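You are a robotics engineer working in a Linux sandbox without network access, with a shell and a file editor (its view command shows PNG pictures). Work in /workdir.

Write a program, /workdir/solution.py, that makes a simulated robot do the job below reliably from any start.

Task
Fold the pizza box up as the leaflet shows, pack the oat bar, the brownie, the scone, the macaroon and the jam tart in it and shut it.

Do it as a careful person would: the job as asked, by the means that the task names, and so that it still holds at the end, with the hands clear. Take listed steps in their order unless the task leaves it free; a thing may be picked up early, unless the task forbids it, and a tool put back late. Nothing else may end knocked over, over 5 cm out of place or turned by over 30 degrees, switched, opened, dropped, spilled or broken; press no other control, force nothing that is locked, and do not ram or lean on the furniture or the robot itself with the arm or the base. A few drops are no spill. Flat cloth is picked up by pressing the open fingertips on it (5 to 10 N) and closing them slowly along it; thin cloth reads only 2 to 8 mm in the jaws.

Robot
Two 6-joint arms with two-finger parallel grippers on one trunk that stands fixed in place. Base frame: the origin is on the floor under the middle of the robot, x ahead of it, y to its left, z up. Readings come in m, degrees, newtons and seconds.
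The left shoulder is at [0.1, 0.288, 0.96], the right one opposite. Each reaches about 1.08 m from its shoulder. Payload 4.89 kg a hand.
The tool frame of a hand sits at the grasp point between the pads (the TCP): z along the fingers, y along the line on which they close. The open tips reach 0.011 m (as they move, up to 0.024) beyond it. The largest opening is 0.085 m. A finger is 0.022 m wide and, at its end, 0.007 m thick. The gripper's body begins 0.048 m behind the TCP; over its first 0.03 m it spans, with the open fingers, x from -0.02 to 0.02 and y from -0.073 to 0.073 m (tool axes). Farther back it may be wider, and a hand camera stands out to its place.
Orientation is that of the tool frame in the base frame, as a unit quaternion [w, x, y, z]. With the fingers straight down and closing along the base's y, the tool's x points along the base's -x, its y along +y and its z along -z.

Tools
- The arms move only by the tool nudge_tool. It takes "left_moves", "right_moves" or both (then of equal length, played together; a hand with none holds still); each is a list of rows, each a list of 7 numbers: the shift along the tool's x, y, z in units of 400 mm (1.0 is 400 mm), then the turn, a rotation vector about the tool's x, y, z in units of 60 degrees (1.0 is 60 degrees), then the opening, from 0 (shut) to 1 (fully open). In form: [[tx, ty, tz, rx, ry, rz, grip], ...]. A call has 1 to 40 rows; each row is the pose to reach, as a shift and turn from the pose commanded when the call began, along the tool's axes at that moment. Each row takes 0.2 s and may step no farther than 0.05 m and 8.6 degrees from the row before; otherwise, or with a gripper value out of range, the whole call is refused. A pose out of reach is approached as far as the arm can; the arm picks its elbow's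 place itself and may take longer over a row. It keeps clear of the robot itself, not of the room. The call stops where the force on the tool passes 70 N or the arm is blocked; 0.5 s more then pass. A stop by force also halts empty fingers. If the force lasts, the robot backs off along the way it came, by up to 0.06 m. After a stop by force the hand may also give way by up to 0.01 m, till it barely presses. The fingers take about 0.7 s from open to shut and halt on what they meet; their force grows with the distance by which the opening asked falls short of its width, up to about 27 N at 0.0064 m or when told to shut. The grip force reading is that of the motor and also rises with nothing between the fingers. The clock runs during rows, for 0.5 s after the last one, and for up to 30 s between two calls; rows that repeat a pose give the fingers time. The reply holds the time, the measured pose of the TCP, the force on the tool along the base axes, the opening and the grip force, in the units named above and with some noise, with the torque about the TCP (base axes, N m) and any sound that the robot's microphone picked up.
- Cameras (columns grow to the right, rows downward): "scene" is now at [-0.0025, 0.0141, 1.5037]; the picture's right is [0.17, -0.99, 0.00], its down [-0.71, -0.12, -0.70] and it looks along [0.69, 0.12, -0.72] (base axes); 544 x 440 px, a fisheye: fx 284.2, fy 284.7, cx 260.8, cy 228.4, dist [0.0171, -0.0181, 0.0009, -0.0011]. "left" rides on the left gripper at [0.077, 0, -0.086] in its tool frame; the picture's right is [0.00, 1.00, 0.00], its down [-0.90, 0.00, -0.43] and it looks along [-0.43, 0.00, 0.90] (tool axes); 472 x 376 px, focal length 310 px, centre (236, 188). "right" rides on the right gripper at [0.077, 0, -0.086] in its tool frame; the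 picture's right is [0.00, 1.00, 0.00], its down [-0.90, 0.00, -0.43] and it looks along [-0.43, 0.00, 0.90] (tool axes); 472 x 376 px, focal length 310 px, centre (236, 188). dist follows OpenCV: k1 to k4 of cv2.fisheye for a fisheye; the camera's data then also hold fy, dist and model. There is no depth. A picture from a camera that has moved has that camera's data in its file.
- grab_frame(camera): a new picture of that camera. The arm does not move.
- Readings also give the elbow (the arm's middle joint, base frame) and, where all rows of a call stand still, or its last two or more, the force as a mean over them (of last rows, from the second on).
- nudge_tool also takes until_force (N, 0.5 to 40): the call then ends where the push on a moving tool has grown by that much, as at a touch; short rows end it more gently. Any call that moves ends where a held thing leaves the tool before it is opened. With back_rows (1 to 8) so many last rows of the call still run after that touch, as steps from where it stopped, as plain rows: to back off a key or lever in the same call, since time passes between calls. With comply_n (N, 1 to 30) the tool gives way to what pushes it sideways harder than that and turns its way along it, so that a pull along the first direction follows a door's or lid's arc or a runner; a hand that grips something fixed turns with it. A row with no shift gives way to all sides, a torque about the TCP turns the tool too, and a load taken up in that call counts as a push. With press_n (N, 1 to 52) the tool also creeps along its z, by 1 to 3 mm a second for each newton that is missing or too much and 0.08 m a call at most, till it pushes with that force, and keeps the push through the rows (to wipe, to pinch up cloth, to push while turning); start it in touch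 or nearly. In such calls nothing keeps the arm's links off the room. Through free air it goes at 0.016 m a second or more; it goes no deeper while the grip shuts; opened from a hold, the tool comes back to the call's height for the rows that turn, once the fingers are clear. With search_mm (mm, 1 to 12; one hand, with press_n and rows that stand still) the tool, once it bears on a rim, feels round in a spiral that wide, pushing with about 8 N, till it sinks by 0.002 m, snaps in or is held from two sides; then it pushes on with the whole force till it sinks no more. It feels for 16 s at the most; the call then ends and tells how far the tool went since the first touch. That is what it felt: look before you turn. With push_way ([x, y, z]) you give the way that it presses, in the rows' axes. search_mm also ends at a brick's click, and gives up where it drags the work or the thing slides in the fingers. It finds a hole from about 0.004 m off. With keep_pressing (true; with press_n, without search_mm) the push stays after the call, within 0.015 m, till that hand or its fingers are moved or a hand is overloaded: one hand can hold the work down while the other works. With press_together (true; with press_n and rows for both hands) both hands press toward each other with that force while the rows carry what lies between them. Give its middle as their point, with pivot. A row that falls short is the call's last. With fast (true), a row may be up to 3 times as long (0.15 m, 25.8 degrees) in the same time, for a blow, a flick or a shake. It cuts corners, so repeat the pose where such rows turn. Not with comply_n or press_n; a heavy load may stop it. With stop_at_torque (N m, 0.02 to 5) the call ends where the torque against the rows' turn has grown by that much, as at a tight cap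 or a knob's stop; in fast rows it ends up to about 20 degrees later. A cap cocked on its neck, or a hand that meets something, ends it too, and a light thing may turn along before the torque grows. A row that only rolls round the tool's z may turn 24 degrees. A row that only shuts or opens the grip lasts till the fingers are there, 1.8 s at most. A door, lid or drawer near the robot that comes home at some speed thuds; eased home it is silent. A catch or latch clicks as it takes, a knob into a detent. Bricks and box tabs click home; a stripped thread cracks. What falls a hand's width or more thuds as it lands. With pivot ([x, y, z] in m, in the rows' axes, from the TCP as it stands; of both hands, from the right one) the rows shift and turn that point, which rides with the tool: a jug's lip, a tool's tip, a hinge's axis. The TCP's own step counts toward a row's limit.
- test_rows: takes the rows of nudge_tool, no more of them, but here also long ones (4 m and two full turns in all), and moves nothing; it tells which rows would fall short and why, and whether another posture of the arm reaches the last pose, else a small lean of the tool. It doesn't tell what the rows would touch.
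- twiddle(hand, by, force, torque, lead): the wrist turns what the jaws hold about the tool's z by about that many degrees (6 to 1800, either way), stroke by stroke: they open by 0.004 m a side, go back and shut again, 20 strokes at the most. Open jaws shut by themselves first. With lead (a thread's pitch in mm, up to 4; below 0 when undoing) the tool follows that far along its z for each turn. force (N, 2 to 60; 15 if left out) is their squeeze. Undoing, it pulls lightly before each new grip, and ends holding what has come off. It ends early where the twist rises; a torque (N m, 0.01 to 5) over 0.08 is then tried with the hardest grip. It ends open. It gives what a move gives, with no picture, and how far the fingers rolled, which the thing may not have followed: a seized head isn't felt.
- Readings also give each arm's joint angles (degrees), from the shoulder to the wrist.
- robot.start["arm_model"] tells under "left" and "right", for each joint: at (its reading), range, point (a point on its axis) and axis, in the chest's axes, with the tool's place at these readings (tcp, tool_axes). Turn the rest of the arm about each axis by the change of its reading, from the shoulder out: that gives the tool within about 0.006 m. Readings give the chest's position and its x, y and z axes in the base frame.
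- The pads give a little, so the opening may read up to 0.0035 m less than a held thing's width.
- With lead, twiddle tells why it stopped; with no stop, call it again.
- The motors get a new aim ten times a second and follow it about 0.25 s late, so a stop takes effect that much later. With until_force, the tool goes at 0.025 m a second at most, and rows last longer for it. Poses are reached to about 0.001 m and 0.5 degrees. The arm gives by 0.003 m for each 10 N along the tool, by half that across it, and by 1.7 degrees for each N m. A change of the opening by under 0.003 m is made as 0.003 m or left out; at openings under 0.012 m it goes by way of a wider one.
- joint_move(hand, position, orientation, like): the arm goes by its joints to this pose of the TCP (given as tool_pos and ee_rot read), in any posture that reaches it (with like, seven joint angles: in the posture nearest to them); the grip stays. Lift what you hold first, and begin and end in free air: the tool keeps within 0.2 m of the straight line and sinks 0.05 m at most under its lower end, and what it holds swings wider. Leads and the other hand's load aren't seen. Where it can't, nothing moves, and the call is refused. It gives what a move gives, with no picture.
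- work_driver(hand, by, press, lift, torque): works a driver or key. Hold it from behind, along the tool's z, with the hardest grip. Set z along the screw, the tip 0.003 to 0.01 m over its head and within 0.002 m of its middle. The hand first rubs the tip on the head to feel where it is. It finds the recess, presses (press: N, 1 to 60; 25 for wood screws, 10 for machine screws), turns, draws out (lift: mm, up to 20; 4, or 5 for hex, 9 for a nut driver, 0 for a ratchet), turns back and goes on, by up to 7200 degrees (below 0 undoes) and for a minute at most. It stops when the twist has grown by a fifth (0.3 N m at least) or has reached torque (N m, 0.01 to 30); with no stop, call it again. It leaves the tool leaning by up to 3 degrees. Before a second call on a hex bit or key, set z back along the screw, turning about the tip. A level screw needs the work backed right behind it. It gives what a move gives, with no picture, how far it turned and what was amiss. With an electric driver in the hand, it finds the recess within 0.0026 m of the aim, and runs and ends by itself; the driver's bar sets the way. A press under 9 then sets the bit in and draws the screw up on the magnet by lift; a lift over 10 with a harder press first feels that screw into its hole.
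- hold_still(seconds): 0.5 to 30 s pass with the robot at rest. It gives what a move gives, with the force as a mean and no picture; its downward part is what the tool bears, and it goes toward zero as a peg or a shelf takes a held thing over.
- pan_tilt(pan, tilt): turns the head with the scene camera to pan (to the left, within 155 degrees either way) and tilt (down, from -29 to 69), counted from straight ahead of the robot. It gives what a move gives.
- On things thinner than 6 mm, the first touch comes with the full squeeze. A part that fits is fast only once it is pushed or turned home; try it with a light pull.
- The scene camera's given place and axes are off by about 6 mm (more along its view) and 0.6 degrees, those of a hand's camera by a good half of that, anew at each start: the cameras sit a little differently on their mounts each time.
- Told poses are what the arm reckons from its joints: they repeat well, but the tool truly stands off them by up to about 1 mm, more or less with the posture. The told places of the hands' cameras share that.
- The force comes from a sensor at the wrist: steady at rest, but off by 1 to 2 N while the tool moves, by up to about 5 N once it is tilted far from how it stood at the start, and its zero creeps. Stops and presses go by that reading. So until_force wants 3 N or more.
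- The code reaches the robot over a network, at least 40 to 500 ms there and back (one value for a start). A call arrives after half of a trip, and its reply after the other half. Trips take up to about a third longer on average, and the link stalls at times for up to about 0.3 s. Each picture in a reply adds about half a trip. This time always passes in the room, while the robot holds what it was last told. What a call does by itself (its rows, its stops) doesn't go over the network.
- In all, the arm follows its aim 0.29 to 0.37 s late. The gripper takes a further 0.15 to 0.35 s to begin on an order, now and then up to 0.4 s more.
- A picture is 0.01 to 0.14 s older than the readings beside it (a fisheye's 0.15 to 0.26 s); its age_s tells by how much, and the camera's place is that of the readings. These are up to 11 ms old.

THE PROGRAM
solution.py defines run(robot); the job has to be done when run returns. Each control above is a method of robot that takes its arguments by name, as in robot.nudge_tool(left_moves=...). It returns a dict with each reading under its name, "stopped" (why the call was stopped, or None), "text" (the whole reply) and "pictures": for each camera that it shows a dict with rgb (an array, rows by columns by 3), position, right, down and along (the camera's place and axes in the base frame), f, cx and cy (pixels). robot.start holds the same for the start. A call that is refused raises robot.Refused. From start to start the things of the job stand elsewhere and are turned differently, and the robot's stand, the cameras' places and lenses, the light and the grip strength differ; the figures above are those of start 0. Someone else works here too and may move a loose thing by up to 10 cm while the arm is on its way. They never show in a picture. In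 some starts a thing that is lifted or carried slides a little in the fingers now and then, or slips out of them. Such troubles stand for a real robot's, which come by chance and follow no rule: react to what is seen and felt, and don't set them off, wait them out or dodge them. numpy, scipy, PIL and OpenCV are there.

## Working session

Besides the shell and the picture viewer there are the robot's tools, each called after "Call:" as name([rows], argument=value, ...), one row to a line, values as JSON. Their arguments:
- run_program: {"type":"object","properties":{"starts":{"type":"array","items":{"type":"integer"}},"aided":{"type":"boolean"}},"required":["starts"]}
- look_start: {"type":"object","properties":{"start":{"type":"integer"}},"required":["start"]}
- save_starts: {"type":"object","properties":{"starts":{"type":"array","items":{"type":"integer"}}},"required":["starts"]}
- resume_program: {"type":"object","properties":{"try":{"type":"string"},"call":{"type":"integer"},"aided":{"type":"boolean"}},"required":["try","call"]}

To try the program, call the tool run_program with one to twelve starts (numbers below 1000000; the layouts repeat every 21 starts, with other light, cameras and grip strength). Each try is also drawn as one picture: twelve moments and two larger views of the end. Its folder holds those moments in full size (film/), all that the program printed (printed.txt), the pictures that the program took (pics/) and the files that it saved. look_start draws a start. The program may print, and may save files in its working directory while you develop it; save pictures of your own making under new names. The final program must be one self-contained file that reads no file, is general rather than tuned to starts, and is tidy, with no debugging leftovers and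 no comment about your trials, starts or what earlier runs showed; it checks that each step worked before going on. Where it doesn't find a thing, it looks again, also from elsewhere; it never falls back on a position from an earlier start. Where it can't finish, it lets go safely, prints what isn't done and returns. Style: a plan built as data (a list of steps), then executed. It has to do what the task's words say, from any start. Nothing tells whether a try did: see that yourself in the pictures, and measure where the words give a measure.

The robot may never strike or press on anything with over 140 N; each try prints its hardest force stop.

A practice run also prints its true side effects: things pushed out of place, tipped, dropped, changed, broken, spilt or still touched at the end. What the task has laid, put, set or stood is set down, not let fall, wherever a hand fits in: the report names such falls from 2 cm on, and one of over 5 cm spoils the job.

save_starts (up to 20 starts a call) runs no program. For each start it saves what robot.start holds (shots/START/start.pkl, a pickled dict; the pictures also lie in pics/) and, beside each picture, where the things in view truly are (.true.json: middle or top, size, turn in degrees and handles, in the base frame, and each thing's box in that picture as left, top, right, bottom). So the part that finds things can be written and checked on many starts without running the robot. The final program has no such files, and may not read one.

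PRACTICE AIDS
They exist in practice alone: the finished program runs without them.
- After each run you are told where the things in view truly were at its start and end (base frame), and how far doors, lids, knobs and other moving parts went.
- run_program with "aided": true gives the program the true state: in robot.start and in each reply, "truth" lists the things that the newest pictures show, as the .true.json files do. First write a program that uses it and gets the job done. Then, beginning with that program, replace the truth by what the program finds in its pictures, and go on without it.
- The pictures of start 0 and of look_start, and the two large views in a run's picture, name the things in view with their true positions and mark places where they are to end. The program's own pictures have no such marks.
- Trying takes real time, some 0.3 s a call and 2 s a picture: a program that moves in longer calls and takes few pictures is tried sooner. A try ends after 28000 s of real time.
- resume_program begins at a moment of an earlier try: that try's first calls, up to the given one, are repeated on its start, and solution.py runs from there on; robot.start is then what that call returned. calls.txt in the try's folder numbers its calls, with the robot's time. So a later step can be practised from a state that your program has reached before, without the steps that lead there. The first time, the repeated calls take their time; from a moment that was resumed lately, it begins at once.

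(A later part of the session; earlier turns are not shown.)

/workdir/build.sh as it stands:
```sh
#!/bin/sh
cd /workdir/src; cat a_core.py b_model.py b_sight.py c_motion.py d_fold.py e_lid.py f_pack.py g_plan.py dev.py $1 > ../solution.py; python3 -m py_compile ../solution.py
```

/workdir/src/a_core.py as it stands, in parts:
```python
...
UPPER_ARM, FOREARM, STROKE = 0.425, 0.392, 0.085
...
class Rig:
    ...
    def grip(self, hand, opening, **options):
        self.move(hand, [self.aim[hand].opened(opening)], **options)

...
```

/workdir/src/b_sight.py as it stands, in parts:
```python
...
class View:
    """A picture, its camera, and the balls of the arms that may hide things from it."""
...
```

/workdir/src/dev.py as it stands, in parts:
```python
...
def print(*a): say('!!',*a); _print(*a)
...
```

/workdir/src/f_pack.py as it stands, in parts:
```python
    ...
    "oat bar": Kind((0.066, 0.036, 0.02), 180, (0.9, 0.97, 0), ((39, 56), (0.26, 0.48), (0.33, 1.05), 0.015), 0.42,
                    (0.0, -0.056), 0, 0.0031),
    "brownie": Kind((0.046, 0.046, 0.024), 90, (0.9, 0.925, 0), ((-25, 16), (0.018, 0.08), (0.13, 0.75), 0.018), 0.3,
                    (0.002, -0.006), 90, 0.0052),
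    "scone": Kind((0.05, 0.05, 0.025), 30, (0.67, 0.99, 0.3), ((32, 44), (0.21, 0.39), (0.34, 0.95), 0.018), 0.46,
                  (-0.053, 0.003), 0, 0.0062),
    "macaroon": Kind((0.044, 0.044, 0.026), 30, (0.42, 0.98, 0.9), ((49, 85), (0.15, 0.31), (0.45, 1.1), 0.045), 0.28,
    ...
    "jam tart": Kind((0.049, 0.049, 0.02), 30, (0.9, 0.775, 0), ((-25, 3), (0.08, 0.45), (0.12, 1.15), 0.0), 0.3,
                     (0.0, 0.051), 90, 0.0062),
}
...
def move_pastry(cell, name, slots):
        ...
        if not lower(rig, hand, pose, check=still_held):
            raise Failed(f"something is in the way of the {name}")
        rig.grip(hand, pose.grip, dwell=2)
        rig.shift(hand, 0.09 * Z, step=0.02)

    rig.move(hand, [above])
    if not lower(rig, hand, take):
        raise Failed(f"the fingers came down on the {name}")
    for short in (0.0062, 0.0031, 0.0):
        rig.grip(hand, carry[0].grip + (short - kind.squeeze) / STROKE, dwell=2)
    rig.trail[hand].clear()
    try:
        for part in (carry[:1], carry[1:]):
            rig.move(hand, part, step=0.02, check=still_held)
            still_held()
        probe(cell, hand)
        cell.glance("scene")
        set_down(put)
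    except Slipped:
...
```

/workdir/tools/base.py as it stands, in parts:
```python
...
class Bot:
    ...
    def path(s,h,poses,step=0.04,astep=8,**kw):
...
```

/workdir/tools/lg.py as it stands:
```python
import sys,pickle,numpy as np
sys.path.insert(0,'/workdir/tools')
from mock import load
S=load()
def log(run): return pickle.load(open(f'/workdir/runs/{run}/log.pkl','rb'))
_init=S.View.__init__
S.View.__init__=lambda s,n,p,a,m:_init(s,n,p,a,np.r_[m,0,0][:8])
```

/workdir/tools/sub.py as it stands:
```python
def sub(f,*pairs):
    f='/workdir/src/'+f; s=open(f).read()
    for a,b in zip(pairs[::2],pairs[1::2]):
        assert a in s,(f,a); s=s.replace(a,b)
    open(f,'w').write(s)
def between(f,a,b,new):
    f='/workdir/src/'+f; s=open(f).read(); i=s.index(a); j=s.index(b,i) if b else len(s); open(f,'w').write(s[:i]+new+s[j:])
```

```bash
cd /workdir && cat > tools/dn.py <<'E'
import sys,glob,re; sys.path.insert(0,'/workdir/tools')
from lg import *
import cv2
def width(e,name):
    v=S.View(e['camera'],e['picture'],e['arms'],e['mount']); t=e['truth'].get(name)
    return v,t
rows=[]
for d in sorted(glob.glob(f'/workdir/runs/{sys.argv[1]}_*')):
    run=d.split('/')[-1]
    for l in open(d+'/trace.txt'):
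        if l.startswith('EXP'):
            m=re.match(r'EXP (\d) ([a-z ]+) (\d+) ([\d.]+) (\d+) (.*)',l); V,n,lw,T,k,rest=m.groups()
            rest=re.sub(r'\([0-9.]+\)','',rest); rest=re.sub(r'(?<![\d.])([0-9.]+)>\1/',r'\1/',rest)
            rows.append((n,lw,T,V,rest,run[9:],k))
for r in sorted(rows): print(*r)
E
python3 tools/dn.py 053
```

```text
brownie 0 38.0 2 s39.2>38.8/1.3 38.5/1.1 37.4/1.9 s39.2>38.8/1.2 38.1/1.0 37.4/1.6 37.4/1.9 38.1/0.9 110 15
brownie 0 42.4 1 42.7>42.5/1.4 41.5/1.5 41.5/1.9 41.3/2.0 42.7/1.5 41.5/1.6 42.0/1.3 42.0/1.4 6 15
brownie 0 42.4 1 42.8/1.3 42.3/1.8 42.8/1.8 s44.0>43.7/1.0 42.8/1.4 42.0/1.7 s43.1>42.8/1.0 42.0/1.7 18 13
brownie 0 42.4 1 42.8/1.4 s43.6>43.2/0.9 42.8/1.1 43.2/0.8 42.8/1.4 43.2/1.1 42.8/1.4 43.2/1.1 10 13
brownie 0 42.4 1 43.3/0.7 s43.3/1.1 s43.3>42.8/1.1 s42.8>42.4/0.9 42.8/1.1 41.2/1.6 42.4/1.1 42.8/1.5 2 15
brownie 0 43.5 0 43.1/1.4 43.1/1.2 s43.7>44.0/1.0 s45.0>44.0/1.1 41.8/1.1 42.5/0.8 43.7/1.0 44.0/1.1 4 13
brownie 0 43.5 0 44.0/1.4 41.9/2.0 s46.1>43.2/1.5 43.5/1.3 44.0/1.2 s44.0>43.5/0.9 44.0/1.1 44.0/0.9 106 13
brownie 0 43.5 3 43.6/0.9 43.6/1.1 44.0/1.3 s44.0>44.4/0.8 43.6/0.8 44.0/1.2 44.4/1.4 43.6/1.3 105 15
brownie 0 43.5 3 43.6/1.0 43.9/1.2 41.2/2.4 42.8/1.4 42.4/1.7 43.6/1.3 43.9/1.3 s44.9>42.4/1.4 1 13
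brownie 0 43.5 3 43.7/1.3 42.5/1.4 43.7/1.0 43.1/1.2 43.1/1.1 43.1/1.2 42.5/1.3 44.0/1.1 111 15
brownie 0 43.5 3 44.1/1.3 s53.6>43.7/1.1 s44.5>42.9/1.8 44.1/1.0 42.6/1.3 43.7/1.2 44.1/0.7 42.9/1.5 5 15
brownie 0 43.5 3 s44.8>44.1/1.0 43.3/1.3 43.3/1.4 43.3/1.1 44.1/0.9 s44.8>42.6/1.6 44.1>43.7/1.2 s50.9>44.1/1.0 0 15
jam tart 0 40.0 2 40.1/6.1 39.6/6.3 41.5/3.9 41.5/4.1 41.5/4.5 41.5/4.2 41.5/4.2 41.5/4.3 6 21
jam tart 0 40.0 2 42.0/3.1 42.0/3.4 41.6/3.8 41.6/3.6 41.6>42.0/3.1 41.6/4.0 41.6/3.9 41.6/3.7 10 19
jam tart 0 44.2 1 45.2/1.2 44.5/1.6 44.9/1.7 45.2/1.2 44.9/1.9 45.2/1.2 44.9/1.5 45.2/1.0 1 19
jam tart 0 44.2 1 45.2/1.7 44.5/1.9 44.8/1.9 45.2/1.7 44.5/1.7 44.8/1.8 45.2/1.8 44.1/1.7 5 21
jam tart 0 45.5 0 45.8/1.2 45.1/1.5 44.8/1.7 44.8/1.6 45.5>45.1/1.3 45.5/1.1 45.8/0.8 45.1/1.3 110 21
jam tart 0 45.5 0 45.9/0.9 45.1/1.0 45.1/1.3 45.1/1.2 45.1/1.4 45.1/1.4 45.1/1.4 45.6/1.1 18 19
jam tart 0 45.5 0 45.9>45.6/1.3 45.9/1.0 45.3/1.2 45.6/1.4 45.3/1.2 45.6>45.3/1.6 45.3/1.2 45.3/1.5 111 21
jam tart 0 45.5 0 46.0/1.0 46.4/1.2 s48.3>46.0/0.9 46.0/1.1 s55.2>46.0/0.7 46.4/0.9 s46.4/0.4 46.0/0.9 2 21
jam tart 0 45.5 0 46.0/1.2 46.0/1.0 45.6/1.1 45.6>46.0/0.7 46.0/1.3 s47.6>46.0/0.9 s49.6>46.0/1.1 s46.4/0.6 105 21
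jam tart 0 45.5 0 46.0/1.2 s46.0/0.8 45.6/1.4 45.6/1.2 46.0/1.3 46.4/0.7 45.6/1.1 46.0/1.0 0 21
jam tart 0 45.5 0 46.1/0.1 46.1/0.0 46.1/0.1 46.1/0.1 46.1/0.0 46.1/0.1 46.1/0.1 46.1/0.1 106 19
oat bar 0 32.0 2 34.4/8.1 34.4/8.6 34.4/8.8 34.4/8.6 34.4/9.0 34.4/8.9 34.4/8.5 34.4/8.8 105 9
oat bar 0 32.0 2 34.4/9.0 34.4/6.8 34.4/7.9 34.4/7.0 34.4/8.6 34.4/6.5 34.4/7.0 34.4/6.7 4 9
oat bar 0 32.0 2 34.6/7.2 34.6/6.6 34.6/8.4 34.6/7.4 34.6/6.6 34.6/6.4 34.6/8.4 34.6/7.4 5 9
oat bar 0 33.8 1 34.7/5.5 s35.7/0.0 33.6/0.1 33.6/0.1 33.6/0.1 33.6/0.0 33.6/0.0 33.6/0.1 110 9
oat bar 0 33.8 1 34.7/5.5 s44.0>34.4/0.7 34.4/0.1 34.4/0.0 34.1/1.2 34.4/1.0 34.4/0.5 34.4/0.3 111 9
oat bar 0 33.8 1 35.3/3.4 35.3/3.1 35.3/2.9 35.3/2.6 35.3/2.6 35.3/2.8 35.3/2.7 35.3/2.8 2 9
oat bar 0 34.5 0 s35.3/1.3 35.7/0.9 35.3/1.7 35.7/1.0 35.3/1.8 35.7/0.8 35.3/1.2 35.7/0.7 0 9
oat bar 0 34.5 3 35.3/3.1 34.8>34.3/6.0 35.3/3.1 s36.5/0.1 34.3/0.0 34.3/0.1 34.3/0.0 34.3/0.1 6 9
oat bar 0 34.5 3 s35.3/0.7 35.3/0.6 34.7/1.3 35.3/1.0 35.3/0.4 34.7/1.2 35.3/1.4 34.7/1.4 18 9
oat bar 90 62.0 2 63.8/5.7 63.8/5.7 63.5/6.2 63.8/4.0 63.8/4.5 63.8/5.2 63.5/6.1 63.8/4.5 0 12
oat bar 90 62.0 2 64.0/4.7 64.0/5.0 64.5/3.7 64.0/4.4 64.0/4.9 64.5/3.4 64.0/4.4 64.0/5.0 2 12
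oat bar 90 62.0 2 64.0/4.9 64.0/4.9 64.0/4.6 s62.0>63.6/5.1 64.0/4.7 64.0/4.7 64.0/4.5 63.6/6.1 105 12
oat bar 90 63.8 1 65.0/2.3 65.0/3.0 s67.6>63.8/1.0 64.2/1.1 64.2/0.6 64.2/0.1 64.2/0.0 64.2/0.1 5 12
oat bar 90 63.8 1 s64.5/1.9 63.5/4.4 63.5/4.6 63.5/3.8 s66.0>63.9/3.1 64.5/1.7 63.5/4.2 63.5/4.4 111 12
oat bar 90 64.5 0 65.3/2.1 64.4/3.9 64.0/4.0 64.0/4.0 s68.0>65.3/1.5 64.4/3.7 64.4/3.8 64.4/3.7 1 10
oat bar 90 64.5 0 65.5/0.9 65.3/1.7 65.3/1.5 65.5/0.6 65.3/1.8 65.3/1.5 64.1/4.7 65.3/1.3 6 12
oat bar 90 64.5 3 64.4/0.0 64.4/0.0 64.4/0.1 64.4/0.0 64.4/0.1 64.4/0.1 64.4/0.0 64.4/0.0 110 12
oat bar 90 64.5 3 65.3/1.4 64.0/4.4 65.3/1.4 64.0/4.4 65.3/1.7 64.0/4.2 65.3/1.7 64.0/4.1 106 10
oat bar 90 64.5 3 s66.0>65.6/0.8 s65.2>65.6/0.6 65.2/1.4 s65.2/1.3 s68.0>65.6/1.0 65.2/1.3 s68.0>65.6/0.8 65.2/1.5 10 10
scone 0 41.0 2 40.3/6.6 s42.0/1.6 41.3/1.6 39.9/2.7 41.3/1.7 39.9/2.8 41.6/1.4 39.9/2.8 110 18
scone 0 41.0 2 42.4/3.5 42.4/4.0 42.4/3.8 42.4/4.0 42.4/4.0 42.4/3.8 42.4/3.5 42.4/4.0 106 16
scone 0 41.0 2 42.5/4.4 42.8/4.0 s44.0>41.5/2.5 40.0/3.5 41.5/2.3 s41.8/0.9 41.2/1.4 s51.2>40.3/2.2 111 18
scone 0 41.0 2 42.6/3.9 42.6/3.8 42.9/3.5 s42.2>41.4/1.8 41.0/1.6 41.4/1.7 41.0/1.5 42.2/1.4 5 18
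scone 0 41.0 2 42.8/3.7 42.4/3.8 42.8/3.6 42.8>42.4/3.8 42.8/3.4 42.4/3.4 42.8/3.5 42.8/2.9 2 18
scone 0 45.5 1 45.2/1.4 45.6/1.4 s46.4>46.0/0.4 44.8/1.9 46.0/1.5 44.8/1.9 45.2/2.1 45.6/1.4 0 18
scone 0 45.5 1 45.9/1.0 44.0/2.6 44.5/2.3 44.0/2.7 s45.9/1.2 44.5/1.9 45.9/1.5 s45.9/1.7 18 16
scone 0 45.5 1 46.0/1.2 46.4/1.4 45.6>45.2/1.7 46.0/1.6 46.4/1.1 45.6/1.6 46.0/1.8 s47.2>45.6/1.7 1 16
scone 0 45.5 1 46.0/1.9 46.7/1.4 46.4/1.7 46.4/1.8 46.0/1.4 46.0/1.5 46.0/1.5 46.0/1.5 10 16
scone 0 47.0 0 47.3/1.2 s48.0>47.5/0.8 46.3/1.0 46.3/0.7 46.1/1.8 46.1/1.4 46.3>46.1/0.9 46.8/1.3 6 18
scone 0 47.0 0 47.6/1.1 44.4/2.1 47.6/1.0 44.4/2.4 47.6/1.3 44.4/2.3 47.6/0.9 45.6/1.8 105 18
scone 0 47.0 3 47.7/0.7 46.8/0.9 46.8/1.2 46.8/0.7 47.1/0.7 47.7/0.7 46.8/0.7 46.8/1.4 4 16
```

```bash
cd /workdir && python3 - <<'E'
import sys; sys.path.insert(0,'tools')
from sub import *
sub('f_pack.py','(0.0, -0.056), 0, 0.0031)','(0.0, -0.056), 0, 0.004)','(0.002, -0.006), 90, 0.0052)','(0.002, -0.006), 90, 0.003)',
 '(-0.053, 0.003), 0, 0.0062)','(-0.053, 0.003), 0, 0.0042)','(0.0, 0.051), 90, 0.0062)','(0.0, 0.051), 90, 0.0045)',
 '''    for short in (0.0062, 0.0031, 0.0):
        rig.grip(hand, carry[0].grip + (short - kind.squeeze) / STROKE, dwell=2)
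''','''    rig.grip(hand, carry[0].grip - kind.squeeze / STROKE, dwell=4)
''')
E
grep -h -E '# (top|rolled)' runs/051_start*/trace.txt | tr -d '#' | tr '\n' '|' | sed 's/ *rolled/\nrolled/g; s/  */ /g' | cut -c1-330; echo; sed -n 262,280p runs/051_start112/trace.txt | cut -c1-330; sed -n 52,66p runs/051_start111/trace.txt | cut -c1-300;  sed -n 44,55p runs/051_start114/trace.txt | cut -c1-300
```

```text
rolled left 0.04 0.0092 [0.1 3. 4.6]| top 0 30 0.0038 0.0092 0| top 0 50 0.0035 0.0092 0| top 0.125 52 0.0001 0.0108 2|
rolled left -0.02 0.0091 [0.4 6.6 7. ]| top 0 30 0.0038 0.0091 0| top 0 50 0.0029 0.0091 0| top 0.125 52 -0.0001 0.0104 2|
rolled right 0.04 0.0091 [ 2.7 -0.9 1.4]| top 0 30 0.0022 0.0091 0| top 0 50 0.0018 0.0091 0| top 0.125 52 -0.0014 0.0105 2|
rolled left 0.04 0.0091 [0.5 5.2 6.6]| top 0 30 0.0037 0.0091 0| top 0 50 0.0033 0.0091 0| top 0.125 52 0.0003 0.0109 2|
rolled left -0.02 0.0093 [1. 5.2 6.4]| top 0 30 0.0031 0.0093 0| top 0 50 0.0027 0.0093 0| top 0.125 52 -0.0006 0.0105 2|
rolled left -0.02 0.0093 [0.3 3.9 4.4]| top 0 30 0.0028 0.0093 0| top 0 50 0.0023 0.0093 0|
rolled left -0.02 0.0 [ 0.6 0.7 -0.3]|
rolled left -0.02 0.0 [0.7 0.4 0.4]|
rolled left -0.02 0.0 [0.6 0.5 0.7]|
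rolled left -0.02 0.0 [0.7 0.8 0.4]|
rolled left 0.04 0.0092 [2.1 1.8 1.8]| top 0 30 0.0039 0.0092 0| top 0 50 0.0036 0.0092 0| top 0.125 52 0.0002 0.0107 2|
rolled left -0.02 0.0092 [-0.9 2.4 4.6]| top 0 30 0.0047 0.0092 0| top 0 50 0.0038 0.0092 0| top 0.125 52 0.0006 0.0108 2|
rolled left 0.04 0.0093 [-0.5 5. 5.4]| top 0 30 0.0033 0.0093 0| top 0 50 0.0012 0.0096 2|
rolled right 0.04 0.0093 [-2.3 -1.1 -0.4]| top 0 30 0.0019 0.0093 0| top 0 50 0.0014 0.0093 0| top 0.125 52 -0.0016 0.0107 2|
rolled right 0.04 0.0091 [2. 1.1 1.5]| top 0 30 0.0029 0.0091 0| top 0 50 0.0003 0.0095 2|

212 532.7 right let_go<click_home<roll_wall n3  p[0.6389, 0.0072, 0.7823] F[0.0, 0.3, -0.2] w0.042 g0.0 oF[-1.0, -0.0, 2.0] stopped in row 3 (right hand): the held thing left the tool; the commanded pose is now the measured one 
213 534.0 right let_go<click_home n3  p[0.6391, 0.0069, 0.8059] F[-0.3, -0.1, -0.2] w0.042 g0.0 oF[0.0, -0.0, -0.0]  
214 535.0 right rise<let_go<click_home n2  p[0.6385, 0.0068, 0.842] F[-0.3, 0.1, -0.1] w0.042 g0.0 oF[0.0, -0.0, -0.0]  
215 538.1 right join<click_home<roll_wall n12  p[0.7034, 0.1239, 0.8664] F[0.2, 0.1, 0.4] w0.0 g33.3 oF[-0.0, -0.0, 1.0]  
216 539.3 right click_home<roll_wall n3  p[0.7029, 0.124, 0.8245] F[-0.1, 0.1, 1.0] w0.0 g33.5 oF[0.0, 0.0, 1.0]  
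217 541.4 left grip<click_home<roll_wall n3  p[0.6122, 0.1321, 0.7821] F[0.4, -0.3, -0.7] w0.0093 g37.9 oF[0.0, -0.0, 1.0]  
218 543.6 right press<click_home<roll_wall n8 {'press_n': 30, 'keep_pressing': True} p[0.704, 0.1241, 0.8191] F[-6.2, -4.5, 28.8] w0.0 g34.0 oF[2.0, 1.0, -4.0]  
   # top 0 30 0.0028 0.0093 0
219 544.9 left grip<click_home<roll_wall n3  p[0.6125, 0.1324, 0.7813] F[2.6, 1.4, -3.4] w0.0093 g38.0 oF[-6.0, -5.0, 29.0]  
220 547.1 right press<click_home<roll_wall n8 {'press_n': 50, 'keep_pressing': True} p[0.7045, 0.1246, 0.8186] F[-12.5, -8.0, 50.3] w0.0 g33.4 oF[5.0, 2.0, -5.0]  
   # top 0 50 0.0023 0.0093 0
221 549.6 left grip<click_home<roll_wall n3  p[0.613, 0.1325, 0.7808] F[-0.1, 0.9, 0.1] w0.0111 g0.7 oF[-9.0, -4.0, 48.0]  ['heard: click, click']
222 552.0 right press<click_home<roll_wall n8 {'press_n': 52, 'keep_pressing': True} p[0.7078, 0.1225, 0.809] F[-0.8, -2.8, 5.1] w0.0009 g0.0 oF[1.0, 1.0, 0.0] stopped in row 8 (right hand): the force on the tool passed its limit at 70 N (the readings are from after the stop); the commanded pose is now the measured one 
223 554.1 left grip<roll_wall n1  p[0.6136, 0.1334, 0.7813] F[0.7, 0.0, 0.1] w0.0345 g0.0 oF[-0.0, -0.0, 5.0]  
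224 555.3 left rise<roll_wall n3  p[0.6131, 0.1336, 0.8432] F[0.5, -0.3, 0.0] w0.0345 g0.1 oF[-0.0, 0.0, 5.0]  
!! roll the front wall over its ears and lock it: the right hand was stopped: stopped in row 8 (right hand): the force on the tool passed its limit at 70 N (the readings are from after the stop); the commanded pose is now the measured one
225 559.5 right back_out<withdraw n18  p[0.7027, 0.1252, 0.837] F[-0.6, 0.2, -0.3] w0.0 g0.0 oF[1.0, -0.0, 0.0]  
226 560.4 right back_out<withdraw n1  p[0.703, 0.1251, 0.8384] F[-0.6, 0.1, -0.3] w0.0 g0.0 oF[0.0, -0.0, 0.0]  
227 563.8 left park<find_again n14  p[0.4262, 0.3223, 1.2398] F[0.0, 0.6, 0.0] w0.0345 g0.2 oF[-0.0, -0.0, 0.0]  
48 113.9 left along_arc<lift_edge<fold_up n5  p[0.6339, 0.1119, 0.7816] F[0.8, 0.4, -1.3] w0.0 g20.4 oF[-3.0, -2.0, 40.0]  
   # pried near side left 13.3 -1.1
49 115.1 left lift_edge<fold_up n2  p[0.609, 0.113, 0.7867] F[1.2, -0.2, 0.1] w0.0 g20.1 oF[-3.0, -2.0, 40.0]  
50 116.0 left lift_edge<fold_up n1  p[0.6145, 0.1122, 0.7698] F[1.0, 0.4, -0.5] w0.0 g20.1 oF[-4.0, -2.0, 40.0]  
51 118.4 left lift_edge<fold_up n11 {'until_force': 4} p[0.615, 0.1121, 0.7638] F[-0.2, 0.4, 0.3] w0.0 g20.1 oF[-3.0, -2.0, 40.0] stopped in row 9 (left hand): the force on the tool changed by as much as was asked; the commanded pose now lies on the row's line, as far along as the tool got 
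52 119.6 left lift_edge<fold_up n2  p[0.615, 0.1121, 0.7638] F[0.0, 0.4, 0.3] w0.0 g20.4 oF[-3.0, -2.0, 40.0]  
53 123.2 left lift_edge<fold_up n16 {'until_force': 4} p[0.626, 0.1116, 0.7636] F[-0.9, 0.4, 0.4] w0.0 g24.8 oF[-4.0, -2.0, 40.0] stopped in row 15 (left hand): the force on the tool changed by as much as was asked; the commanded pose now lies on the row's line, as far along as the tool got 
54 125.0 left lift_edge<fold_up n5  p[0.6264, 0.1116, 0.7637] F[-13.9, 1.1, 4.9] w0.0 g24.9 oF[-3.0, -1.0, 39.0]  
55 126.4 left lift_edge<fold_up n3  p[0.6265, 0.1115, 0.7639] F[-16.5, 1.2, 5.6] w0.0 g24.7 oF[-2.0, -2.0, 39.0]  
56 128.2 left along_arc<lift_edge<fold_up n5  p[0.6302, 0.1116, 0.7793] F[-13.5, 1.7, -2.5] w0.0 g24.9 oF[-1.0, -2.0, 39.0]  
   # pried near side left 13.9 11.1
57 129.3 left along_arc<lift_edge<fold_up n13  p[0.6329, 0.1121, 0.7805] F[0.8, -0.2, -0.5] w0.0 g20.3 oF[-0.0, -2.0, 3.0] stopped in row 3 (right hand): the force on the tool passed its limit at 70 N (the readings are from after the stop); the commanded pose is now the measured one 
!! fold the near side up: the left hand was stopped: stopped in row 3 (right hand): the force on the tool passed its limit at 70 N (the readings are from after the stop); the commanded pose is now the measured one
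58 138.0 left back_out<withdraw n40  p[0.6297, 0.1111, 0.7665] F[-1.1, 0.9, 8.8] w0.0 g25.0 oF[-1.0, -2.0, 3.0]  
59 144.9 left back_out<withdraw n26  p[0.6139, 0.1118, 0.8199] F[0.8, 0.1, -1.2] w0.0 g21.1 oF[-1.0, -2.0, 4.0]  
40 103.8 left join<travel<together<lift_edge n5  p[0.6332, 0.1052, 0.8437] F[0.0, -0.4, 0.3] w0.0 g21.3 oF[-7.0, -3.0, 41.0]  
41 105.5 left lift_edge<fold_up n3  p[0.6333, 0.1049, 0.7697] F[-0.1, -0.5, 0.5] w0.0 g21.4 oF[-7.0, -3.0, 40.0]  
42 108.3 left lift_edge<fold_up n11 {'until_force': 4} p[0.6335, 0.1051, 0.7638] F[-0.8, 0.0, 1.6] w0.0 g21.3 oF[-7.0, -3.0, 41.0] stopped in row 10 (left hand): the force on the tool changed by as much as was asked; the commanded pose now lies on the row's line, as far along as the tool got 
43 109.7 left lift_edge<fold_up n2  p[0.6336, 0.1051, 0.7638] F[-1.0, 0.2, 1.4] w0.0 g20.9 oF[-7.0, -3.0, 41.0]  
44 112.7 left lift_edge<fold_up n16 {'until_force': 4} p[0.6403, 0.104, 0.764] F[-2.2, 0.0, 0.5] w0.0 g17.8 oF[-7.0, -3.0, 40.0] stopped in row 11 (left hand): the force on the tool changed by as much as was asked; the commanded pose now lies on the row's line, as far along as the tool got 
45 114.7 left lift_edge<fold_up n5  p[0.6408, 0.1039, 0.7641] F[-13.9, 3.9, 5.7] w0.0 g17.4 oF[-6.0, -2.0, 40.0]  
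46 116.3 left lift_edge<fold_up n3  p[0.6422, 0.1039, 0.7642] F[-14.2, 3.9, 5.8] w0.0 g16.9 oF[-5.0, -3.0, 39.0]  
47 118.3 left along_arc<lift_edge<fold_up n5  p[0.6463, 0.103, 0.7793] F[-11.7, 4.9, -2.4] w0.0 g17.3 oF[-3.0, -2.0, 39.0]  
   # pried near side left 13.4 8.8
48 119.7 left along_arc<lift_edge<fold_up n13  p[0.6495, 0.1022, 0.7823] F[-0.3, -0.2, 0.0] w0.0 g21.1 oF[-2.0, -2.0, 6.0] stopped in row 3 (right hand): the force on the tool passed its limit at 70 N (the readings are from after the stop); the commanded pose is now the measured one 
!! fold the near side up: the left hand was stopped: stopped in row 3 (right hand): the force on the tool passed its limit at 70 N (the readings are from after the stop); the commanded pose is now the measured one
49 127.8 left back_out<withdraw n31  p[0.6334, 0.1046, 0.8189] F[-0.5, 0.0, -0.6] w0.0 g20.7 oF[-2.0, -1.0, 4.0]  
```

```bash
cd /workdir && ls -la . src tools && wc -l src/*.py && cat build.sh
```

```text
.:
total 156
drwxr-xr-x 10 agent agent   4096 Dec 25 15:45 .
drwxr-xr-x 22 root  root    4096 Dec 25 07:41 ..
drwxr-xr-x  2 agent agent   4096 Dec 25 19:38 __pycache__
-rwxr-xr-x  1 agent agent    179 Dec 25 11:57 build.sh
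drwxr-xr-x  2 agent agent   4096 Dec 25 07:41 pics
drwxr-xr-x 94 agent agent   4096 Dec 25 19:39 runs
drwxr-xr-x 42 agent agent   4096 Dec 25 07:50 shots
-rw-r--r--  1 agent agent 112266 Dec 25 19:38 solution.py
drwxr-xr-x  2 agent agent   4096 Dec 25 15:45 src
drwxr-xr-x  3 agent agent   4096 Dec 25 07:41 start0
drwxr-xr-x  2 agent agent   4096 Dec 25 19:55 tools
drwxr-xr-x  2 agent agent   4096 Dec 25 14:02 view

src:
total 148
drwxr-xr-x  2 agent agent  4096 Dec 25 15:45 .
drwxr-xr-x 10 agent agent  4096 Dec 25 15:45 ..
-rw-r--r--  1 agent agent 12650 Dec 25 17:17 a_core.py
-rw-r--r--  1 agent agent  4962 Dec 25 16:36 b_model.py
-rw-r--r--  1 agent agent 16435 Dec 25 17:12 b_sight.py
-rw-r--r--  1 agent agent 24117 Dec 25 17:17 c_motion.py
-rw-r--r--  1 agent agent 14391 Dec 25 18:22 d_fold.py
-rw-r--r--  1 agent agent  6460 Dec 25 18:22 dev.py
-rw-r--r--  1 agent agent 10973 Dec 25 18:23 e_lid.py
-rw-r--r--  1 agent agent  2127 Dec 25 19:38 exp.py
-rw-r--r--  1 agent agent 16454 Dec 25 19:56 f_pack.py
-rw-r--r--  1 agent agent  3641 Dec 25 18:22 g_plan.py
-rw-r--r--  1 agent agent  7838 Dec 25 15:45 res.py

tools:
total 132
drwxr-xr-x  2 agent agent 4096 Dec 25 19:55 .
drwxr-xr-x 10 agent agent 4096 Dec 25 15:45 ..
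-rwxr-xr-x  1 agent agent  209 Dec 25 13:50 all.sh
-rw-r--r--  1 agent agent 2747 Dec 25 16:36 base.py
-rw-r--r--  1 agent agent 2541 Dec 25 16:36 c1.py
-rw-r--r--  1 agent agent 1150 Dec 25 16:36 cam.py
-rw-r--r--  1 agent agent 1370 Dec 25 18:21 d1.py
-rw-r--r--  1 agent agent 1739 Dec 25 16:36 dent.py
-rw-r--r--  1 agent agent  651 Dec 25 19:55 dn.py
-rw-r--r--  1 agent agent 1071 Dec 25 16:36 e1.py
-rw-r--r--  1 agent agent 1071 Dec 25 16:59 f1.py
-rw-r--r--  1 agent agent 3609 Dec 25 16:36 kin.py
-rw-r--r--  1 agent agent  260 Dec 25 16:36 lg.py
-rw-r--r--  1 agent agent 9590 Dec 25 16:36 lib.py
-rw-r--r--  1 agent agent  655 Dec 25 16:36 m1.py
-rw-r--r--  1 agent agent 5001 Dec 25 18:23 m2.py
-rw-r--r--  1 agent agent 2028 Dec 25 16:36 mock.py
-rw-r--r--  1 agent agent  739 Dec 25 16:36 mont.py
-rw-r--r--  1 agent agent 1235 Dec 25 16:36 ortho1.py
-rw-r--r--  1 agent agent 2060 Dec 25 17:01 p1.py
-rw-r--r--  1 agent agent 1220 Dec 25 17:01 p2.py
-rw-r--r--  1 agent agent 1006 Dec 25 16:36 p3.py
-rw-r--r--  1 agent agent 1017 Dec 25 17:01 pdata.py
-rw-r--r--  1 agent agent 1325 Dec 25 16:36 resume.py
-rw-r--r--  1 agent agent 1609 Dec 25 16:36 s1.py
-rw-r--r--  1 agent agent  766 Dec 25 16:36 show.py
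-rw-r--r--  1 agent agent  325 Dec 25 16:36 sub.py
-rw-r--r--  1 agent agent  505 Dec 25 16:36 sum.py
-rw-r--r--  1 agent agent  488 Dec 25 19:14 t1.py
-rw-r--r--  1 agent agent 2006 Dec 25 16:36 v1.py
   333 src/a_core.py
   116 src/b_model.py
   322 src/b_sight.py
   480 src/c_motion.py
   281 src/d_fold.py
    94 src/dev.py
   208 src/e_lid.py
    33 src/exp.py
   323 src/f_pack.py
    79 src/g_plan.py
    29 src/res.py
  2298 total
#!/bin/sh
cd /workdir/src; cat a_core.py b_model.py b_sight.py c_motion.py d_fold.py e_lid.py f_pack.py g_plan.py dev.py $1 > ../solution.py; python3 -m py_compile ../solution.py
```

```bash
cd /workdir && cat src/e_lid.py
```

```text
# ---------------------------------------------------------------- moving the carton and working its lid

def slide(cell, name, depth, nose, middle, elbow_room=0.0):
    """Pinch an upright wall and slide the carton square to the table, its base's middle this far from the edge.
    It goes to the place midway between the arms, plus middle, as far as nose keeps it off the board."""
    rig, table = cell.rig, cell.table
    cell.let_go()
    cell.look()
    start = cell.carton
    centre, R, half, _ = cell.fixtures["board"]
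    board = table.local(centre + (grid(np.zeros(3), X, (1, 1), 0.05) * half) @ R.T).reshape(-1, 3)
    room = board[board[:, 0] < depth + 0.2, 1].min(initial=table.length) - nose
    along = min(room, middle - (table.corner + depth * table.inward)[1] / table.R[1, 1])
    while np.linalg.norm((table.corner + table.R @ (depth, along - 0.1, 0) - SHOULDER["right"])[:2]) < elbow_room:
        depth += 0.005
    yaw = start.yaw + math.degrees(math.atan2(table.inward @ start.y, table.inward @ start.x))

    def way_by(aside):
        stops = [start.centre, table.corner + table.R @ (depth, min(along, table.local(start.centre)[1]) - aside, 0),
                 table.corner + table.R @ (depth, along, 0)]
        turned = [start.placed(stops[0] + (stops[1] - stops[0]) * t, start.yaw + (yaw - start.yaw) * t)
                  for t in np.linspace(0, 1, 5)]
        return turned + [start.placed(stops[2], yaw)]

    def board_gap(carton):
        return block_gap(np.c_[mark_places(carton, MARKS)[0], np.zeros(len(MARKS))], [cell.fixtures["board"]])

    way = max((way_by(aside) for aside in (0, 0.02, 0.04, 0.06)), key=lambda way: min(0.015, *map(board_gap, way[1:])))

    def pinch(carton, along, lean, flip):
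        point, sideways, away, face = carton.plate(name)
        R = axes(-swing(away, sideways, lean)[0], flip * sideways)
        point = point + along * sideways + 0.03 * away + (0.0035 if name == "front wall" else 0) * face
        return Pose(point - R[:, 2] * tip_depth(0), R)

    def stroke(_, along, lean, flip):
        grasps = [pinch(carton, along, lean, flip) for carton in way]
        return 0.0002 * abs(lean) + 0.05 * abs(along), [grasps[0].shifted(0.06 * Z).opened(0.5), grasps[0].opened(0.5),
                                                         *grasps, grasps[-1].shifted(0.06 * Z).opened(0.4)]

    hand, _, _, poses = cell.alone(stroke, [(0, -0.04, 0.04), (0, -15, 15, -30, 30), FLIPS])
    cell.glance(hand)
    if rig.move(hand, poses[1:2], step=0.005, until_force=5):
        raise Failed(f"the fingers came down on the {name}")
    rig.grip(hand, 0)
    if not 0.001 < rig.width(hand) < 0.012:
        raise Failed(f"the {name} is not between the fingers")
    rig.move(hand, poses[2:-1], step=0.012)
    rig.grip(hand, 0.4)
    rig.move(hand, poses[-1:], step=0.025)
    cell.carton = way[-1]
    cell.look()
    if abs(table.local(cell.carton.centre)[0] - depth) > 0.008 or abs(cell.carton.yaw - yaw) > 3:
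        raise Failed("the carton did not come along")
    cell.berth = (name, depth, nose, middle, elbow_room), cell.carton.centre, cell.carton.yaw


def adrift(cell, allowed):
    """Whether the carton lies off the place to which it was last slid."""
    return cell.berth and np.linalg.norm(cell.carton.centre - cell.berth[1]) + 0.002 * abs(cell.carton.yaw - cell.berth[2]) > allowed


def lid_state(total):
    return {"back wall": min(total, 90), "lid": max(total - 90, 0)}


def raise_lid(cell, spots, seconds):
    """Reach under the lid where it overhangs the table and swing it up with the back wall."""
    rig = cell.rig
    if adrift(cell, 0.012):
        slide(cell, *cell.berth[0])
    width = 0.087 if cell.carton.angles["near wing"] > 45 else 0.117

    def under(carton, R, total):
        point, _, away, face = carton.folded(lid_state(total)).plate("lid")
        tips = point + 0.03 * away - carton.x * width - face * CARD / 2 + R[:, 2] * 0.012
        across = unit(cross(away, R[:, 2]))
        across *= np.sign(across @ face)
        return Pose(tips - across * tip_reach(R, across) - R[:, 2] * tip_depth(0), R)

    def stroke(carton, veer, lean, roll):
        z = leaning(turn(Z, veer) @ -carton.x, lean)
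        arc = [under(carton, axes(z, turn(z, roll) @ Z), total) for total in (0, 25, 50, 75, 90)]
        beside = arc[0].shifted(-0.008 * Z - 0.035 * carton.x)
        cost = 0.0001 * abs(veer) + 0.0003 * abs(lean - 58) + 0.003 * (roll % 180 > 0)
        return cost, [beside.shifted(0.09 * Z), beside, arc[0].shifted(-0.008 * Z), *arc, arc[2].shifted(-0.05 * carton.x)]

    hand, _, poses = cell.together(stroke, [(0, -20, 20, -35, 35, 50), (48, 56, 65), (0, 90, 180, 270)], spots,
                                   with_children("back wall"), [lid_state(total) for total in (50, 75, 92)])
    if adrift(cell, 0.012):
        raise Failed("the carton has left the table's edge")
    arc = [under(cell.carton, poses[0].R, total) for total in np.arange(0, 91, 5)]
    rig.move(hand, poses[1:3], step=0.015, dwell=1)
    idle = rig.force(hand)
    rig.move(hand, arc, dwell=1)
    borne = np.linalg.norm(rig.force(hand) - idle)
    note("raised", hand, borne)
    probe(cell)
    rig.wait(seconds)
    rig.move(hand, [*arc[:7:-1], arc[8].shifted(-0.05 * cell.carton.x)])
    cell.rise(hand)
    cell.carton = cell.carton.folded({"back wall": 38 if borne > 1.5 else 0})
    cell.look(focus=(0, -0.08), watch=either("back wall", 38, 31, 45, 24, 52, 12, 0))
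    if cell.carton.angles["back wall"] < 18:
        raise Failed("the back wall did not stay up")


def lay_lid(cell, spots):
    """Lay the lid back on the table, which backs it while its wings and flap are folded."""
    begin = cell.carton.angles["back wall"] + 12

    def stroke(carton, x, sideways, flip):
        R, cost = finger_axes(-carton.y, 0, sideways, flip)
        poses = []
        for total in np.linspace(begin, 0, 8):
            point, _, away, face = carton.folded(lid_state(total)).plate("lid")
            touch = point + 0.02 * away + x * carton.x + face * CARD / 2 + 0.011 * carton.y
            poses.append(Pose(touch - carton.x * (R[:, 2] @ carton.x) * tip_depth(0) + Z * tip_reach(R, -Z), R))
        return cost + 0.02 * abs(x), [poses[0].shifted(0.04 * Z), *poses]

    hand, _, poses = cell.together(stroke, [(0, 0.04), (0, -15, 15), FLIPS], spots, with_children("back wall"),
                                   [lid_state(begin - 12)])
    cell.rig.move(hand, poses[1:], step=0.01)
    cell.rig.wait(4)
    note("laid", hand, cell.rig.force(hand))
    cell.rise(hand)
    cell.carton = cell.carton.folded({"back wall": 0})
    cell.look(focus=(0, -0.12), watch=either("back wall", 6, 13, 24, 38))
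    if cell.carton.angles["back wall"] > 12:
        raise Failed("the lid did not stay down")
    cell.carton = cell.carton.folded({"back wall": 0})


def swing_lid(cell):
    """One hand bears on the front wall and guides the flap, the other swings the lid over from behind its crease."""
    rig, carton, begin = cell.rig, cell.carton, 34

    def behind(veer, x, roll, total):
        point, _, away, face = carton.folded(lid_state(total)).plate("lid")
        toward = turn(Z, veer) @ -carton.y
        z = leaning(toward, np.interp(total, (60, 150), (66, 30)))
        R = axes(z, turn(z, roll) @ toward)
        corners = tip_corners(R)
        p = point + 0.05 * away - face * CARD / 2 - corners[np.argmax(corners @ face)]
        return Pose(p + carton.x * (x - (p + R[:, 2] * tip_depth(0) - carton.centre) @ carton.x), R)

    def push(_, veer, x, roll, back):
        arc = [behind(veer, x, roll, total) for total in np.linspace(begin, 180, 6)]
        return 0.0001 * (abs(veer) + abs(roll)) + 0.05 * (abs(x) + back), [arc[0].shifted(-back * carton.y), *arc]

    def guide(_, x, sideways, flip):
        z = unit(leaning(carton.y, 26) + carton.x * math.tan(math.radians(sideways)))
        R = axes(z, flip * carton.y)
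        pose = Pose(carton.at(x, 0.098, 0.053) - 0.002 * flip * R[:, 0] - z * tip_depth(0) + Z * 0.007 * abs(R[2, 1]), R)
        return 0.0002 * abs(sideways) + 0.05 * abs(x), [pose.shifted(0.05 * Z), pose]

    passed = [block for total in (140, 155, 168) for block in carton.folded(lid_state(total)).blocks([*FRONT, "flap"])]
    hand = min(HANDS, key=lambda hand: SHOULDER[hand] @ carton.y)
    pushes = cell.options(push, [(0, -20, 20, -35, 35, -50, 50), (0, -0.04, 0.04), (0, -30, 30), (0.04, 0.07, 0.1)], [hand])
    pushes = [entry for entry in cell.rank(pushes, []) if block_gap(balls(hand, entry[1].poses[0]), carton.blocks()) > 0.006]
    guides = cell.rank(cell.options(guide, [(0, -0.04, 0.04), (0, 15, -15, 28), FLIPS], [OTHER[hand]]), passed)
    pairs = [(a[0] + b[0] + 1.5 * min(ball_gap(a[2], b[2]), ROOMY), a[1], b[1], a[2])
             for a, b in itertools.product(pushes, guides) if ball_gap(a[2], b[2]) > 0.005]
    if not pairs:
        raise OutOfReach("the hands cannot both get at the lid")
    _, pusher, hood, swept = max(pairs, key=lambda pair: pair[0])
    cell.make_way(pusher.hand, swept)
    cell.travel(pusher.hand, pusher.poses[0])
    cell.join(hood.hand, hood.poses[0])
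    cell.glance(hood.hand)
    rig.move(hood.hand, [hood.poses[1].shifted(0.003 * Z)], step=0.02)
    rig.press(hood.hand, 22, keep_pressing=True)
    note("hood", hood.hand, rig.place(hood.hand) - hood.poses[1].p)
    if abs(rig.place(hood.hand)[2] - hood.poses[1].p[2] + 0.002) > 0.004:
        raise Failed("the guiding hand missed the front wall")
    rig.move(pusher.hand, pusher.poses[1:2], step=0.012)
    arc = [behind(*pusher.choice[:3], total) for total in np.arange(172, begin, -3)[::-1]]
    if rig.move(pusher.hand, arc, dwell=1, until_force=26):
        passed = [pose for pose in arc if (rig.place(pusher.hand) - pose.p) @ carton.y > 0]
        rig.move(pusher.hand, [*passed[::-1], pusher.poses[0]])
        raise Failed("the lid catches on something")
    note("swung", rig.force(pusher.hand))
    probe(cell)
    aim = rig.aim[hood.hand]
    rig.move(hood.hand, [aim.shifted(0.01 * (Z + carton.y)), aim.shifted(0.05 * (Z + carton.y))], step=0.01)
    rig.move(pusher.hand, [behind(*pusher.choice[:3], total) for total in (175, 178, 181)], dwell=1)
    probe(cell)
    rig.wait(9)
    rig.shift(pusher.hand, 0.06 * Z, step=0.015)
    cell.carton = carton.folded({"back wall": 90, "lid": 90, "near wing": 88, "far wing": 88})


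def shut_lid(cell):
    ajar = [{"back wall": wall, "lid": lid} for wall, lid in ((43, 20), (50, 45), (65, 35))]
    cell.look(focus=(0, -0.02), watch=[*either("back wall", 31, 45, 52), *ajar])
    if cell.carton.angles["lid"] < 85:
        swing_lid(cell)
    cell.look(watch=[*either("lid", 82, 72, 60, 50), *ajar], slant=40)
    if cell.carton.angles["lid"] < 85:
        raise Failed("the lid did not stay shut")


def clear_hands(cell):
    for hand in HANDS:
        if not cell.park(hand, height=cell.top + 0.3):
            raise Failed(f"the {hand} hand has no free way back")
```

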